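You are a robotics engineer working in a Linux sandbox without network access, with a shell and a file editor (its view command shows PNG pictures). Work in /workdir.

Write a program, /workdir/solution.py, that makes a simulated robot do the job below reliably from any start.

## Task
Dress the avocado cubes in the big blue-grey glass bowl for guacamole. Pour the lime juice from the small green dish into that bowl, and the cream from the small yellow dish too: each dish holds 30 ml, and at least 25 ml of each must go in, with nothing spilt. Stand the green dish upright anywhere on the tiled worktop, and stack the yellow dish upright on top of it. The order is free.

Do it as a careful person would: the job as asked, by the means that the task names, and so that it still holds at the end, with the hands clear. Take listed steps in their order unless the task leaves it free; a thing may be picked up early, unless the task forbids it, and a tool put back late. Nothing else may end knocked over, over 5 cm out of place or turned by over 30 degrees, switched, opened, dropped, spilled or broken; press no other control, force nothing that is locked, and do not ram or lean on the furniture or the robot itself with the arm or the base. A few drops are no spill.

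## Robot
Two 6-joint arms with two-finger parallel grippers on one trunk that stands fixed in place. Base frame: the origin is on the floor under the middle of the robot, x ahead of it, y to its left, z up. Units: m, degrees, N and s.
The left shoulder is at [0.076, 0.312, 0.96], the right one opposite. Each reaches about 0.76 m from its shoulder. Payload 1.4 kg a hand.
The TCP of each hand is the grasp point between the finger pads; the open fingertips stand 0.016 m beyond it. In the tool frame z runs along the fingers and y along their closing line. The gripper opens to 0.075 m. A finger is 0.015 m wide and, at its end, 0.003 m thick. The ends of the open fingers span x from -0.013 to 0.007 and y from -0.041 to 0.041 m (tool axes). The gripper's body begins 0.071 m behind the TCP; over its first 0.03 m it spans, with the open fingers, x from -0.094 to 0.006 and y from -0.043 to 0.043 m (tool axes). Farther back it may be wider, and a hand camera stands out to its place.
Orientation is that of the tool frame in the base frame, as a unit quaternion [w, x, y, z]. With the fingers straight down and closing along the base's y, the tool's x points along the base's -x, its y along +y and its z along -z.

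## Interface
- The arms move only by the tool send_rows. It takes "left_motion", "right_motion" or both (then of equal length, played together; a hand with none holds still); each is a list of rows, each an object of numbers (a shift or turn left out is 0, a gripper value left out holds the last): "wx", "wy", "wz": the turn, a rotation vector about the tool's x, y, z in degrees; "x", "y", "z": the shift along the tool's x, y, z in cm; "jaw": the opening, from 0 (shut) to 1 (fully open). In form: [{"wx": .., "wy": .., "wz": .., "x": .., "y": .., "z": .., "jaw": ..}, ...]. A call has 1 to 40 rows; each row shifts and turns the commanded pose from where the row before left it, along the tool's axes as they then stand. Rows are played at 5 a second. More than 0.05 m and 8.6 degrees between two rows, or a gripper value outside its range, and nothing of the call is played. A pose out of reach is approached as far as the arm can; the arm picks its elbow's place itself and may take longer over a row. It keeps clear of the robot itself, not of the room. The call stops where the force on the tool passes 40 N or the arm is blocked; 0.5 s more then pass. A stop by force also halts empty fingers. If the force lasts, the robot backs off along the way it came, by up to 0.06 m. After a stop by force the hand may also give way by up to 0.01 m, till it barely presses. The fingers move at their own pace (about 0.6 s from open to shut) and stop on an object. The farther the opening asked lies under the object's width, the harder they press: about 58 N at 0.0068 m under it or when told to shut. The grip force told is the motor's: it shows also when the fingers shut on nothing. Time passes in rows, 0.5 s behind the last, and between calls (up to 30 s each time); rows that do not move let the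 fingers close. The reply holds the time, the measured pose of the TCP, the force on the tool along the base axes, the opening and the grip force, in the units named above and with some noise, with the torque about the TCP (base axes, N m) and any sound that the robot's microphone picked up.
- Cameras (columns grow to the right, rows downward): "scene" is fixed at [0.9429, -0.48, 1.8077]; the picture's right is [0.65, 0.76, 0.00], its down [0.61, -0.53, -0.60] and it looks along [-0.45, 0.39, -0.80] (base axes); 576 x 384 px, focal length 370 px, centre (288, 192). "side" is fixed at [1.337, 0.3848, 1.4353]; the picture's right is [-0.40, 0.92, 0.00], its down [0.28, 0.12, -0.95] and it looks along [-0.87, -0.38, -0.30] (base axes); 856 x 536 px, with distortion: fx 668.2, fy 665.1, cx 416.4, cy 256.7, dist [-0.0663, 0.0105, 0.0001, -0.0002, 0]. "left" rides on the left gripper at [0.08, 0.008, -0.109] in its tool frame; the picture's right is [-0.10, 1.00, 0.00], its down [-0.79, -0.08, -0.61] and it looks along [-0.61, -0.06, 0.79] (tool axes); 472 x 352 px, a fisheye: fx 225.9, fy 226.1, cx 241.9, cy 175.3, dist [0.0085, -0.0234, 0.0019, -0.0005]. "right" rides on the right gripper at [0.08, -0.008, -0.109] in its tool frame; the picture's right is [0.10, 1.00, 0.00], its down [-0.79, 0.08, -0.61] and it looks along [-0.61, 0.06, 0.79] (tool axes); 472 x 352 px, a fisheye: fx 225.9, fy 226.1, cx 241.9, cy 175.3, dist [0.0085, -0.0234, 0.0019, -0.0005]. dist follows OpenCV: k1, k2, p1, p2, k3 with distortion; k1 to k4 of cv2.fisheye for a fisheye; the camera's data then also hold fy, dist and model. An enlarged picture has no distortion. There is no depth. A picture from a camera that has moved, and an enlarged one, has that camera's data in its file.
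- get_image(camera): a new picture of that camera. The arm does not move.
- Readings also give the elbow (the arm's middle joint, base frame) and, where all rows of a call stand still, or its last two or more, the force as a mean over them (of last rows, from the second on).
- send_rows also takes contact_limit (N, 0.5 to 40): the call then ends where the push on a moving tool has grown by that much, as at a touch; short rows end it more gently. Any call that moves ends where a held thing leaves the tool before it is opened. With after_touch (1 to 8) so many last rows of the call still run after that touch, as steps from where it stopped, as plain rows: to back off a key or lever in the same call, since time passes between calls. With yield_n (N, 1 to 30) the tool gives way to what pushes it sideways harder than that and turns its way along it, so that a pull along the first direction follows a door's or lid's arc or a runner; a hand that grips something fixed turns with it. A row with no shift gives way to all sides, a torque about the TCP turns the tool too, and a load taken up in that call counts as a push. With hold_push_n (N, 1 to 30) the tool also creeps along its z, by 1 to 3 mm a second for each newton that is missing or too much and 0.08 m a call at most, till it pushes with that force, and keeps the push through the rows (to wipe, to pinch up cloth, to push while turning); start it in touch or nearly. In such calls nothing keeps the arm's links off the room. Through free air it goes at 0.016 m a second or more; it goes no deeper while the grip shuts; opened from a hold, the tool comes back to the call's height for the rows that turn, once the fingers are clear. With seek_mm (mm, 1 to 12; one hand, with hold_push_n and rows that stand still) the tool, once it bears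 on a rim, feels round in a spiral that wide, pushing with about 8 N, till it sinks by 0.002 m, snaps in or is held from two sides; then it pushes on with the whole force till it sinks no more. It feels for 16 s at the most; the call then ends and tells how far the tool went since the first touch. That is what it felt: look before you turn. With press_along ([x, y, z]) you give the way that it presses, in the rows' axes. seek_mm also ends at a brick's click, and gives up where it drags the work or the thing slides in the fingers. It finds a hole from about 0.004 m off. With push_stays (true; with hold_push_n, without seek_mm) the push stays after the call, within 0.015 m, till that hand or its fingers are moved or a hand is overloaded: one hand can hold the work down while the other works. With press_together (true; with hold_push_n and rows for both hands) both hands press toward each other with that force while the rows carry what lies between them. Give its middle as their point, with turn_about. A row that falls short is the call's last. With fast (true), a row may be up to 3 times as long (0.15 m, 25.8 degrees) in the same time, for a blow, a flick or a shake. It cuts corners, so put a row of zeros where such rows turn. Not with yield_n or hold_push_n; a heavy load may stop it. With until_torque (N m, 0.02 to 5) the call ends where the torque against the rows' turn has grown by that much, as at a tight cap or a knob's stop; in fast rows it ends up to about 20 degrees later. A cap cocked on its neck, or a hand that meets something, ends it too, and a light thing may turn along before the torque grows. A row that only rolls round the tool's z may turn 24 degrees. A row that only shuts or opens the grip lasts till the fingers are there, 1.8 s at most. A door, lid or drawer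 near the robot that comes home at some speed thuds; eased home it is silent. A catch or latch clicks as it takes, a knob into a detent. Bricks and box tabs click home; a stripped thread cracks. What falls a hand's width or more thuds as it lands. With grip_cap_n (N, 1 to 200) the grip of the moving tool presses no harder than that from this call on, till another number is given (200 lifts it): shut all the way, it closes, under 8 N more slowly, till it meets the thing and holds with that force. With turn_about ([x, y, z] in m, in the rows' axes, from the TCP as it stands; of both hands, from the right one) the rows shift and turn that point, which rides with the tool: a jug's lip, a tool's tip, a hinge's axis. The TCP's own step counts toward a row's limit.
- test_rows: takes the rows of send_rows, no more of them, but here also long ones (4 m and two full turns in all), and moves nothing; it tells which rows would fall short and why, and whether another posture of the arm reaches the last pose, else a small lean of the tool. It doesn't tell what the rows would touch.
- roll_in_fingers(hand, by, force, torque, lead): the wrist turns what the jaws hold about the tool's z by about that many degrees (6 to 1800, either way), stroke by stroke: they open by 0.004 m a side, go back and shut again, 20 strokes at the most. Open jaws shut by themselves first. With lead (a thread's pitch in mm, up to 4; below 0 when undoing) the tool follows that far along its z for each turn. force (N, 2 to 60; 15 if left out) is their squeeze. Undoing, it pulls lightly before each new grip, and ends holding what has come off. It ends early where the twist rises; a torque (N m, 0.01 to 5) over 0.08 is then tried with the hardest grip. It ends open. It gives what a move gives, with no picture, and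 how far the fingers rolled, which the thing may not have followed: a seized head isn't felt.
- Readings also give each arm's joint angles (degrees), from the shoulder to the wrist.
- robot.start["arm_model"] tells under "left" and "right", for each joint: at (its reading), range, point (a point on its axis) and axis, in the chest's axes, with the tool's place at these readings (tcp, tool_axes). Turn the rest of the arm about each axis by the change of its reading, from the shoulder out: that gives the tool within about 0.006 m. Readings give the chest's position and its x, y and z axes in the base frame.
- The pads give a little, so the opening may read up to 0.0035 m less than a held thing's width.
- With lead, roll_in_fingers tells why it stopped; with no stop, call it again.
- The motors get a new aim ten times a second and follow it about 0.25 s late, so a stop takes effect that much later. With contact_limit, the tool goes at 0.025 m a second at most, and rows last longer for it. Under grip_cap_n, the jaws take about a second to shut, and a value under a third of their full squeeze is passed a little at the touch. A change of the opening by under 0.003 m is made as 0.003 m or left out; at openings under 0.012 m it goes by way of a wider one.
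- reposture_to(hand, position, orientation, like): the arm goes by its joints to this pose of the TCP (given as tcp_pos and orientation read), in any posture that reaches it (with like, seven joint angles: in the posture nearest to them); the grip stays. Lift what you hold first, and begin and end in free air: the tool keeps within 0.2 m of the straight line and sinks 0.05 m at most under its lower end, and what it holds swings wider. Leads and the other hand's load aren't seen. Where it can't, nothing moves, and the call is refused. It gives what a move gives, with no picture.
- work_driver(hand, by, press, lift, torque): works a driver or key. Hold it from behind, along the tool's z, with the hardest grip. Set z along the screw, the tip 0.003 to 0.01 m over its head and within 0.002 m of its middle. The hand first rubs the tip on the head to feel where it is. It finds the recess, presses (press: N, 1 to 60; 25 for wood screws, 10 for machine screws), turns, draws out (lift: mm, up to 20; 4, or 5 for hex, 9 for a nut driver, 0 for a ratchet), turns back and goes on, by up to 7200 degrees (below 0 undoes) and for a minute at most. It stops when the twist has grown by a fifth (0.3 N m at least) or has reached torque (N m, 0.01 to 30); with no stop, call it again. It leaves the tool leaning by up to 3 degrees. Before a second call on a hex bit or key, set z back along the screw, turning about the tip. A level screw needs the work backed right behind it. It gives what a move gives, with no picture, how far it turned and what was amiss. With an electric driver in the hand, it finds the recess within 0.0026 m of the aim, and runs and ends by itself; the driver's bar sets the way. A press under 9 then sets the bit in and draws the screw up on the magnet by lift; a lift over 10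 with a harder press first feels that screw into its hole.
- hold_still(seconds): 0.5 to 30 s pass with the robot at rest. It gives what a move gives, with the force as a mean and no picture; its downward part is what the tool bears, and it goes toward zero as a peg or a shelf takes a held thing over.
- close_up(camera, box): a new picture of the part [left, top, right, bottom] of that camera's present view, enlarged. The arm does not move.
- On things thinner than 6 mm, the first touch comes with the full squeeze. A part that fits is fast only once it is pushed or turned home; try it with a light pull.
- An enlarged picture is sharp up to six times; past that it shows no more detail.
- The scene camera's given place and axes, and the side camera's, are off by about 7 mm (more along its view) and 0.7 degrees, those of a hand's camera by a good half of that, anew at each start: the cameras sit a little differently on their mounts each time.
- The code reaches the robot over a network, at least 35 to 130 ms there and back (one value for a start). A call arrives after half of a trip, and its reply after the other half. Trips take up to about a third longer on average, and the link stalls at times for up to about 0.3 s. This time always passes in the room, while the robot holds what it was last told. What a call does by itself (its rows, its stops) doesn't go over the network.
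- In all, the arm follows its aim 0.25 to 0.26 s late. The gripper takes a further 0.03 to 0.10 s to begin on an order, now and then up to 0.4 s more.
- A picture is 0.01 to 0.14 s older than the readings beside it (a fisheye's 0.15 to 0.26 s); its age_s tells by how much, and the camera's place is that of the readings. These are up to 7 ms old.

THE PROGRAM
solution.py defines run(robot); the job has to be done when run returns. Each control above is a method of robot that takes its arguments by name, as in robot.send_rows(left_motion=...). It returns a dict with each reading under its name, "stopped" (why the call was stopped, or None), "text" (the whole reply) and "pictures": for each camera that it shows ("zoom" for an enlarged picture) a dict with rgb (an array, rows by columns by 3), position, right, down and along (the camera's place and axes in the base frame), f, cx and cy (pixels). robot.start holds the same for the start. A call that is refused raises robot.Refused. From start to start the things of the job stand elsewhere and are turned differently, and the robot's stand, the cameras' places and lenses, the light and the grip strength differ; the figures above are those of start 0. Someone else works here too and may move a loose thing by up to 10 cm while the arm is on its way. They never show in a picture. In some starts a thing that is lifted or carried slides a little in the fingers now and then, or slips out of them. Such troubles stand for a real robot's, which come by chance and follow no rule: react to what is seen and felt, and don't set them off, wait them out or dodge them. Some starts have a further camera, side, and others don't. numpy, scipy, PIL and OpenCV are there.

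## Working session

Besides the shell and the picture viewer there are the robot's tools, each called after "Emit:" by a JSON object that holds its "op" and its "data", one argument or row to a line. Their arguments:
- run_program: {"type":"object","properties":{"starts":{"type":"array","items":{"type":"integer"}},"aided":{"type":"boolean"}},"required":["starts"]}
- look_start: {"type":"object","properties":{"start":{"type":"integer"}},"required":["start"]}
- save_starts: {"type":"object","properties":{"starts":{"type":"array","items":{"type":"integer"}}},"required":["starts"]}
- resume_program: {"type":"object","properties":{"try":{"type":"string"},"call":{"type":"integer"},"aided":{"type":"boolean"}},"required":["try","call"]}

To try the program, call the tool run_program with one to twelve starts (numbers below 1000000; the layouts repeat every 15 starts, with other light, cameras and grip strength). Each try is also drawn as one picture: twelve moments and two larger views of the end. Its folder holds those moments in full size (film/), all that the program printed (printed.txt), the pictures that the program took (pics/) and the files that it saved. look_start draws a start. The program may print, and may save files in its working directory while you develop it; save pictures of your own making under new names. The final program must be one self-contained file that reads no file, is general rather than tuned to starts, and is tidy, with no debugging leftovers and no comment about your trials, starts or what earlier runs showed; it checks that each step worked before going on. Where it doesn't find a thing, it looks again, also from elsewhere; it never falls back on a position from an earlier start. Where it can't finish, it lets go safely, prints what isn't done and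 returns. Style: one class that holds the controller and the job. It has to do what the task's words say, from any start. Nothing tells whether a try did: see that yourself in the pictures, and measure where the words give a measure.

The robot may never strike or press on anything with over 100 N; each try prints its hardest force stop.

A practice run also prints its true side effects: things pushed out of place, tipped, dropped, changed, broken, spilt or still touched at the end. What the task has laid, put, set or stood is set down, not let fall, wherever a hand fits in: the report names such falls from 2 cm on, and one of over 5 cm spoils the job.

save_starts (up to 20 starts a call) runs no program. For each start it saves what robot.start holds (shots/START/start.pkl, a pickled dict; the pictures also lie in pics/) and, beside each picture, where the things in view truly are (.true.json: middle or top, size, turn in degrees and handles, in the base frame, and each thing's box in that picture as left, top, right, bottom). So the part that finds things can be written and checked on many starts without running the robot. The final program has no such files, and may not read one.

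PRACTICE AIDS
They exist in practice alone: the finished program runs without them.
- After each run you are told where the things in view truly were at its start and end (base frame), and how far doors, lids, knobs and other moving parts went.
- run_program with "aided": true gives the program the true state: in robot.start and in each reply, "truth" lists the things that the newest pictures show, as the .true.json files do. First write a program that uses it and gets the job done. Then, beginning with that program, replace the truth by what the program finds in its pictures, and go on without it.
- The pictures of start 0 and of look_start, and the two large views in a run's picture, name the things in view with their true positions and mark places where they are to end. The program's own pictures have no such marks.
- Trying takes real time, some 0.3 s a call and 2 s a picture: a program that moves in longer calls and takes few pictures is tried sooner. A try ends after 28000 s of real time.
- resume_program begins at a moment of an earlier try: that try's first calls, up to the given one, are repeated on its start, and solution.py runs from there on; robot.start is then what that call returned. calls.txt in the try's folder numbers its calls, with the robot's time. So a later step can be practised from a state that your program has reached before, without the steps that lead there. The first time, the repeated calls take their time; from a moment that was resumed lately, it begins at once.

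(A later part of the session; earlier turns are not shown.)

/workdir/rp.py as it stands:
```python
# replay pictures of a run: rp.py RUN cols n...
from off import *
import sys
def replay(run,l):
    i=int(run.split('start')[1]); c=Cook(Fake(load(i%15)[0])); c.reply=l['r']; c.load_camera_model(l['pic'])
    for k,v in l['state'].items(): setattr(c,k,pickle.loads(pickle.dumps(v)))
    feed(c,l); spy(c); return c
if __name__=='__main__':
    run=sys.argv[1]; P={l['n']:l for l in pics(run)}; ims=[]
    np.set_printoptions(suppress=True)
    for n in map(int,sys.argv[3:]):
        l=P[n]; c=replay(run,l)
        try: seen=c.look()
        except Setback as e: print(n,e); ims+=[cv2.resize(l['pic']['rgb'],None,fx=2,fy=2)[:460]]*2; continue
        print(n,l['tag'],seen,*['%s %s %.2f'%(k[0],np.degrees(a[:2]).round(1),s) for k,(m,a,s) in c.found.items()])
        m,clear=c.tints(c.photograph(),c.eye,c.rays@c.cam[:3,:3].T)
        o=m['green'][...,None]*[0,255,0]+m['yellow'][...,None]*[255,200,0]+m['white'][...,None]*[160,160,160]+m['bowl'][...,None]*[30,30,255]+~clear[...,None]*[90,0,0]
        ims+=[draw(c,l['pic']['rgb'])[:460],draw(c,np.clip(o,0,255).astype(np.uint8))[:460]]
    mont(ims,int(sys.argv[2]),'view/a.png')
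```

```bash
cd /workdir && sed -n 355,465p sol.py
```

```text
        return sum(10 * np.maximum(1 - share, 0) ** 2 + 100 * (share < 0) for share in shares)

    def plan_grasp(self, kind, places, near=None):
        """The side, heading and lean of the best grasp, and its cost."""
        sides, headings = (-1, 1), np.arange(-70, 71, 5)
        if near:
            sides, headings = near[:1], near[1] + np.arange(-6, 7, 3)
        side, heading, lean = grid(sides, headings, np.arange(53, 64, 1.5)).T
        others = {name: place for name, place in places.items() if name != kind}
        cost = np.max([self.cost(self.grasp_pose(places[kind], side, heading, lean, *stage), others)
                       for stage in APPROACH], 0)
        cost += 0.5 * (side > 0) + ((lean - 55) / 6) ** 2 + (heading / 45) ** 2
        best = np.argmin(cost)
        return side[best], heading[best], lean[best], cost[best]

    def plan_heading(self, place, base=None):
        """The best heading for setting the held dish down at a place, and its cost."""
        heading = np.arange(-70, 71, 5)
        others = {name: at for name, at in self.places.items() if name != base}
        cost = np.max([self.cost(self.holding(place + up * UP, heading), others, laden=True)
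                       for up in (0, 0.05)], 0) + (heading / 45) ** 2
        return heading[np.argmin(cost)], cost.min()

    def plan_spot(self):
        """A bare spot for the held dish that leaves room to take hold of the yellow one."""
        options = []
        for spot in self.spots:
            heading, cost = self.plan_heading(spot)
            if cost < 100 and self.held == "green" and "yellow" in self.places:
                cost += self.plan_grasp("yellow", {**self.places, "green": spot})[3] / 2
            room = min([norm((spot - at)[:2]) - VESSELS[name][0][-1, 0] - DISH_RADIUS
                        for name, at in self.places.items()] + [0.06])
            options.append((cost + 30 * (0.06 - room), spot, heading))
        cost, spot, heading = min(options, key=lambda option: option[0], default=(np.inf, None, None))
        if cost > 100:
            raise Setback("there is no free spot on the worktop")
        return spot, heading

    def plan_pour(self):
        """Tool poses that tip the held dish over the bowl, away from the fingers."""
        side = -np.sign(self.hold[1, 3])
        bowl = self.places["bowl"]
        heading, skew, short, angle = grid(np.arange(-30, 81, 10), np.arange(-20, 31, 10),
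                                           (0, 0.02, 0.04, 0.055), (POUR_ANGLE, POUR_ANGLE - 7)).T
        hinge = turn(UP, heading + side * skew) @ X
        middle = (bowl + (BOWL_HEIGHT / 2 + 0.068) * UP - 0.02 * side * np.cross(hinge, UP)
                  - short[:, None] * self.outward(bowl))

        def way(share, pick=slice(None)):
            tipped = turn(hinge[pick], side * share * angle[pick]) @ turn(UP, heading[pick])
            return frame(tipped, middle[pick]) @ inv(self.hold)

        cost = np.max([self.cost(way(share), self.places) for share in np.linspace(0, 1, 9)], 0)
        cost += (short / 0.04) ** 2 + (skew / 30) ** 2 + (POUR_ANGLE - angle) / 3
        best = np.argmin(cost)
        if cost[best] > 100:
            raise Setback("there is no way to tip the dish over the bowl")
        return way(np.linspace(0, 1, 28), best)

    def outward(self, place):
        return unit((place - self.pivots[0]) * [1, 1, 0])

    def raised(self, pose, back, up):
        return frame(pose[:3, :3], pose[:3, 3] - back * self.outward(pose[:3, 3]) + up * UP)

    # ---------------------------------------------------------------- seeing

    def load_camera_model(self, picture):
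        self.focal = picture["f"]
        self.mount = inv(self.reading()) @ frame(
            np.transpose([picture["right"], picture["down"], picture["along"]]), picture["position"])
        rows, columns = np.indices(picture["rgb"].shape[:2]) + 0.5
        x = (columns - picture["cx"]) / self.focal
        y = (rows - picture["cy"]) / picture.get("fy", self.focal)
        angle, k = np.linspace(0, 1.2, 200), picture.get("dist", np.zeros(5))
        if picture.get("model") == "fisheye":
            radius = angle * np.polyval([*k[::-1], 1], angle ** 2)
        else:
            radius = np.tan(angle) * np.polyval([k[4], k[1], k[0], 1], np.tan(angle) ** 2)
        off = np.hypot(x, y) + 1e-9
        angle = np.interp(off, np.maximum.accumulate(radius), angle)
        self.rays = np.stack([np.sin(angle) * x / off, np.sin(angle) * y / off, np.cos(angle)], -1)
        self.tile = None

    def photograph(self):
        self.reply = self.robot.hold_still(seconds=0.5)
        if self.held:
            self.check_hold()
        picture = self.robot.get_image(camera="right")["pictures"]["right"]
        return ndimage.gaussian_filter(picture["rgb"].astype(float), (0.7, 0.7, 0))

    def calibrate_camera(self):
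        """Find the camera's true place on the hand from the open fingertips."""
        grey, rays = self.photograph().mean(-1), self.rays @ self.mount[:3, :3].T
        eye, across = self.mount[:3, 3], []
        for tip in FINGERTIPS:
            toward, root = unit(tip - eye), unit(tip - [0.01, 0, 0.022] - eye)
            near = rays @ unit(toward + root) > np.cos(0.16)
            blobs, count = ndimage.label(near & (grey < np.percentile(grey[near], (3, 80)).mean()))
            finger = rays[blobs == 1 + np.argmax(np.bincount(blobs.ravel(), minlength=2)[1:])]
            if not count:
                return
            ray = unit(finger[np.argsort(finger @ (root - toward))[:4]].mean(0))
            across.append(np.eye(3) - np.outer(ray, ray))
        found = np.linalg.solve(sum(across), sum(m @ tip for m, tip in zip(across, FINGERTIPS)))
        if norm(found - eye) < 0.016:
            self.mount[:3, 3] = found

    def survey(self, *kinds):
        """Look over the worktop, from one place after another, until these vessels are seen."""
        missing = set(kinds)
```

```bash
cd /workdir && grep -E "LOOK|PLAN" runs/011_start1/trace.txt | cut -c1-200 | head -40; python rp.py 011_start1 2 11 24 33 108
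```

```text
#7   LOOK survey/level g[ 5. -4. -0.] 0.92 b[ 9. -4.  0.] 0.84 y[ 2. -4.  0.] 0.96 w[ 0.671 -0.474  0.934] 0.81 mis [-0.1 -0.5  0.1] [-2.  0.  0.] 
   PLAN plan_grasp [1.0, 35.0, 54.5, 1.112] 0.0s
#11   LOOK pick/level g[18. 11. -1.] 0.92 b[17. 11.  5.] 0.84 y[14.  7.  1.] 0.89 mis [ 0.6 -3.6 -0.9] [-8. -2.  4.] 
   PLAN plan_grasp [-1.0, -40.0, 54.5, 1.01] 0.0s
#14   LOOK pick/level g[14. -9. -1.] 0.95 y[ 14. -13.   1.] 0.94 w[ 0.683 -0.495  0.953] 0.77 mis [-0.4 -3.8  0.5] [-5.  1.  7.] 
   PLAN plan_grasp [1.0, 15.0, 54.5, 0.686] 0.0s
#17   LOOK pick/level g[26.  3. -1.] 0.95 b[16. -2.  2.] 0.89 y[22. -0.  1.] 0.91 w[ 0.668 -0.461  0.949] 0.88 mis [ 0.6 -5.3 -0.9] [-10.  -2.   8.] 
   PLAN plan_grasp [1.0, 40.0, 54.5, 1.301] 0.0s
#20   LOOK pick/level g[33. 17. -0.] 0.92 b[27. 15. 10.] 0.82 y[26. 10.  1.] 0.75 mis [ 1.5 -7.  -2. ] [-15.  -6.   8.] 
   PLAN plan_grasp [1.0, 37.0, 54.5, 1.187] 0.0s
#24   LOOK pick/home_in/level g[32. 16. -0.] 0.93 b[20. -1. 12.] 0.74 y[26. 11.  0.] 0.83 w[ 0.783 -0.196  0.938] 0.73 mis [ 1.8 -8.1 -2.5] [-19.  -7.   8.] 
#28   LOOK pick/home_in/level g[34. 14. -0.] 0.93 b[21.  2. 10.] 0.72 y[29.  9.  0.] 0.84 w[ 1.17  -0.53   0.909] 0.77 mis [ 2.1 -8.5 -2.8] [-20.  -8.   8.] 
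#33   LOOK pick/home_in/level g[27. 10.  0.] 0.90 b[17.  4. -1.] 0.71 y[23.  8. -1.] 0.83 mis [ 2.7 -8.5 -3.6] [-19. -10.  10.] 
#40   LOOK pick/home_in/level g[29.  7.  0.] 0.89 b[19.  4. -4.] 0.72 y[25.  4. -1.] 0.84 mis [ 3.  -8.6 -4. ] [-18. -11.  11.] 
#43   LOOK pick/home_in/level g[22.  5.  0.] 0.90 b[15. -4. -2.] 0.72 y[15.  2. -0.] 0.86 mis [ 2.2 -5.5 -2.7] [-12.  -8.   6.] 
#47   LOOK pick/level b[18.  6. -2.] 0.90 y[19.  2.  0.] 0.84 mis [ 1.6 -4.1 -2. ] [-9. -6.  4.] HOLD [ 12.8 -39.4  20.6] lean 50.3 roll -3.6 e[16.  4.  0.]
#50   LOOK pour/survey/level b[ 23. -15.   0.] 0.92 mis [ 1.4 -3.5 -1.8] [-7. -5.  4.] HOLD [ 12.7 -39.2  21.4] lean 50.4 roll -4.2 e[14. -6. -1.]
   PLAN pour room 18 [ 11.  20. 119. -66.  54. 100.] tilt 103 [-0.039  0.002  0.122]
#53   LOOK pour/level b[ 43. -11.   2.] 0.70 mis [ 1.4 -3.2 -1.8] [-6. -5.  4.] HOLD [ 13.6 -39.1  21.1] lean 51.0 roll -4.7 e[13. -2. -0.]
   PLAN pour room 18 [ 11.  21. 118. -64.  54. 100.] tilt 103 [-0.053 -0.005  0.122]
#59   LOOK pour/level mis [ 1.4 -3.2 -1.8] [-6. -5.  4.] HOLD [ 13.2 -38.7  17. ] lean 47.6 roll -3.8 e[15.  2. -0.]
#63   LOOK stand_on_worktop/survey/level b[ 15. -15.  -1.] 0.91 mis [ 1.1 -3.  -1.5] [-6. -4.  4.] HOLD [ 12.8 -39.   20.7] lean 49.5 roll -4.5 e[13. -4. -1.]
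   PLAN plan_spot [[0.55, -0.55, 0.933], 0] 0.4s
#66   LOOK stand_on_worktop/level y[ 8.  2. -0.] 0.97 wX 0.80 mis [-0.9 -2.1  0.6] [-3.  3.  3.] HOLD [ 13.1 -39.2  20.2] lean 49.6 roll -4.4 e[ 9.  4. -4.]
#70   LOOK stand_on_worktop/level y[7. 5. 0.] 0.98 mis [-1.4 -1.8  1.1] [-2.  5.  4.] HOLD [ 13.5 -39.4  20.3] lean 49.8 roll -4.6 e[ 9.  6. -6.]
#81   LOOK survey/level g[10.  5.  0.] 0.90 b[15.  6.  1.] 0.86 y[11.  3. -0.] 0.96 w[ 0.682 -0.467  0.935] 0.83 mis [-0.8 -1.7  0.5] [-1.  3.  4.] 
#84   LOOK survey/level g[11.  1.  0.] 0.90 b[12.  1.  0.] 0.88 y[11.  1. -0.] 0.96 w[ 0.682 -0.47   0.936] 0.82 mis [-0.5 -1.7  0.1] [-1.  2.  4.] 
   PLAN plan_grasp [-1.0, 0.0, 54.5, 0.007] 0.0s
#87   LOOK pick/level g[ 5. 13.  0.] 0.82 y[12.  8. -0.] 0.97 w[30. 10.  1.] 0.79 mis [-1.1 -2.6  0.9] [-5.  4.  3.] 
   PLAN plan_grasp [-1.0, 0.0, 54.5, 0.007] 0.0s
#91   LOOK pick/home_in/level g[ 5. 15. -1.] 0.74 y[12.  8.  0.] 0.97 mis [-1.2 -2.8  1.1] [-6.  5.  3.] 
#95   LOOK pick/home_in/level y[13.  9.  0.] 0.96 mis [-1.8 -4.8  1.9] [-9.  7.  7.] 
#98   LOOK pick/home_in/level g[-1. 15. -0.] 0.74 y[ 4.  6. -0.] 0.98 mis [-1.1 -1.3  0.9] [-3.  4.  1.] 
#102   LOOK pick/level g[-1. 14.  0.] 0.79 w[54.  5. -4.] 0.70 mis [-1.1 -1.2  0.8] [-2.  4.  2.] HOLD [13.4 40.  10.7] lean 49.6 roll 3.3 e[ 5.  7. -0.]
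#105   LOOK pour/survey/level g[3. 3. 0.] 0.91 b[ 2. -9.  1.] 0.90 w[ 0.671 -0.467  0.934] 0.82 mis [-0.4 -0.7  0.1] [1. 2. 2.] HOLD [13.6 40.  11. ] lean 49.8 roll 3.8 e[ 4.  3. -4.]
   PLAN pour room 12 [  42.   21.  125.  -76.  117. -106.] tilt 110 [-0.02  -0.032  0.122]
#108   LOOK pour/level mis [-0.4 -0.7  0.1] [1. 2. 2.] HOLD [13.7 39.5 10. ] lean 49.2 roll 3.8 e[-1.  4. -4.]
#110   LOOK pour/level mis [-0.4 -0.7  0.1] [1. 2. 2.] HOLD [13.8 39.6 10.1] lean 49.3 roll 3.8 e[-1.  4. -4.]
   PLAN recover None 0.0s
#113   LOOK pour/survey/level g[3. 1. 0.] 0.91 b[  2. -11.  -1.] 0.92 w[ 0.67  -0.47   0.935] 0.83 mis [-0.3 -0.7 -0. ] [1. 1. 2.] HOLD [13.5 40.1 11.3] lean 49.6 roll 3.9 e[ 4.  1. -5.]
11 pick {'yellow', 'green', 'bowl'} g [5.7 1.3] 0.92 b [-1.6 -3.8] 0.84 y [ 2.6 -0.7] 0.89
24 pick/home_in {'yellow', 'white', 'green', 'bowl'} g [1.9 0.8] 0.93 b [-7.5 -5.1] 0.74 y [-2.1 -3.4] 0.83 w [ 2.3 -6.2] 0.73
33 pick/home_in {'yellow', 'green', 'bowl'} g [1.1 2.3] 0.90 b [-3.6 -4.1] 0.71 y [ 0.1 -5.8] 0.83
108 pour set()
```

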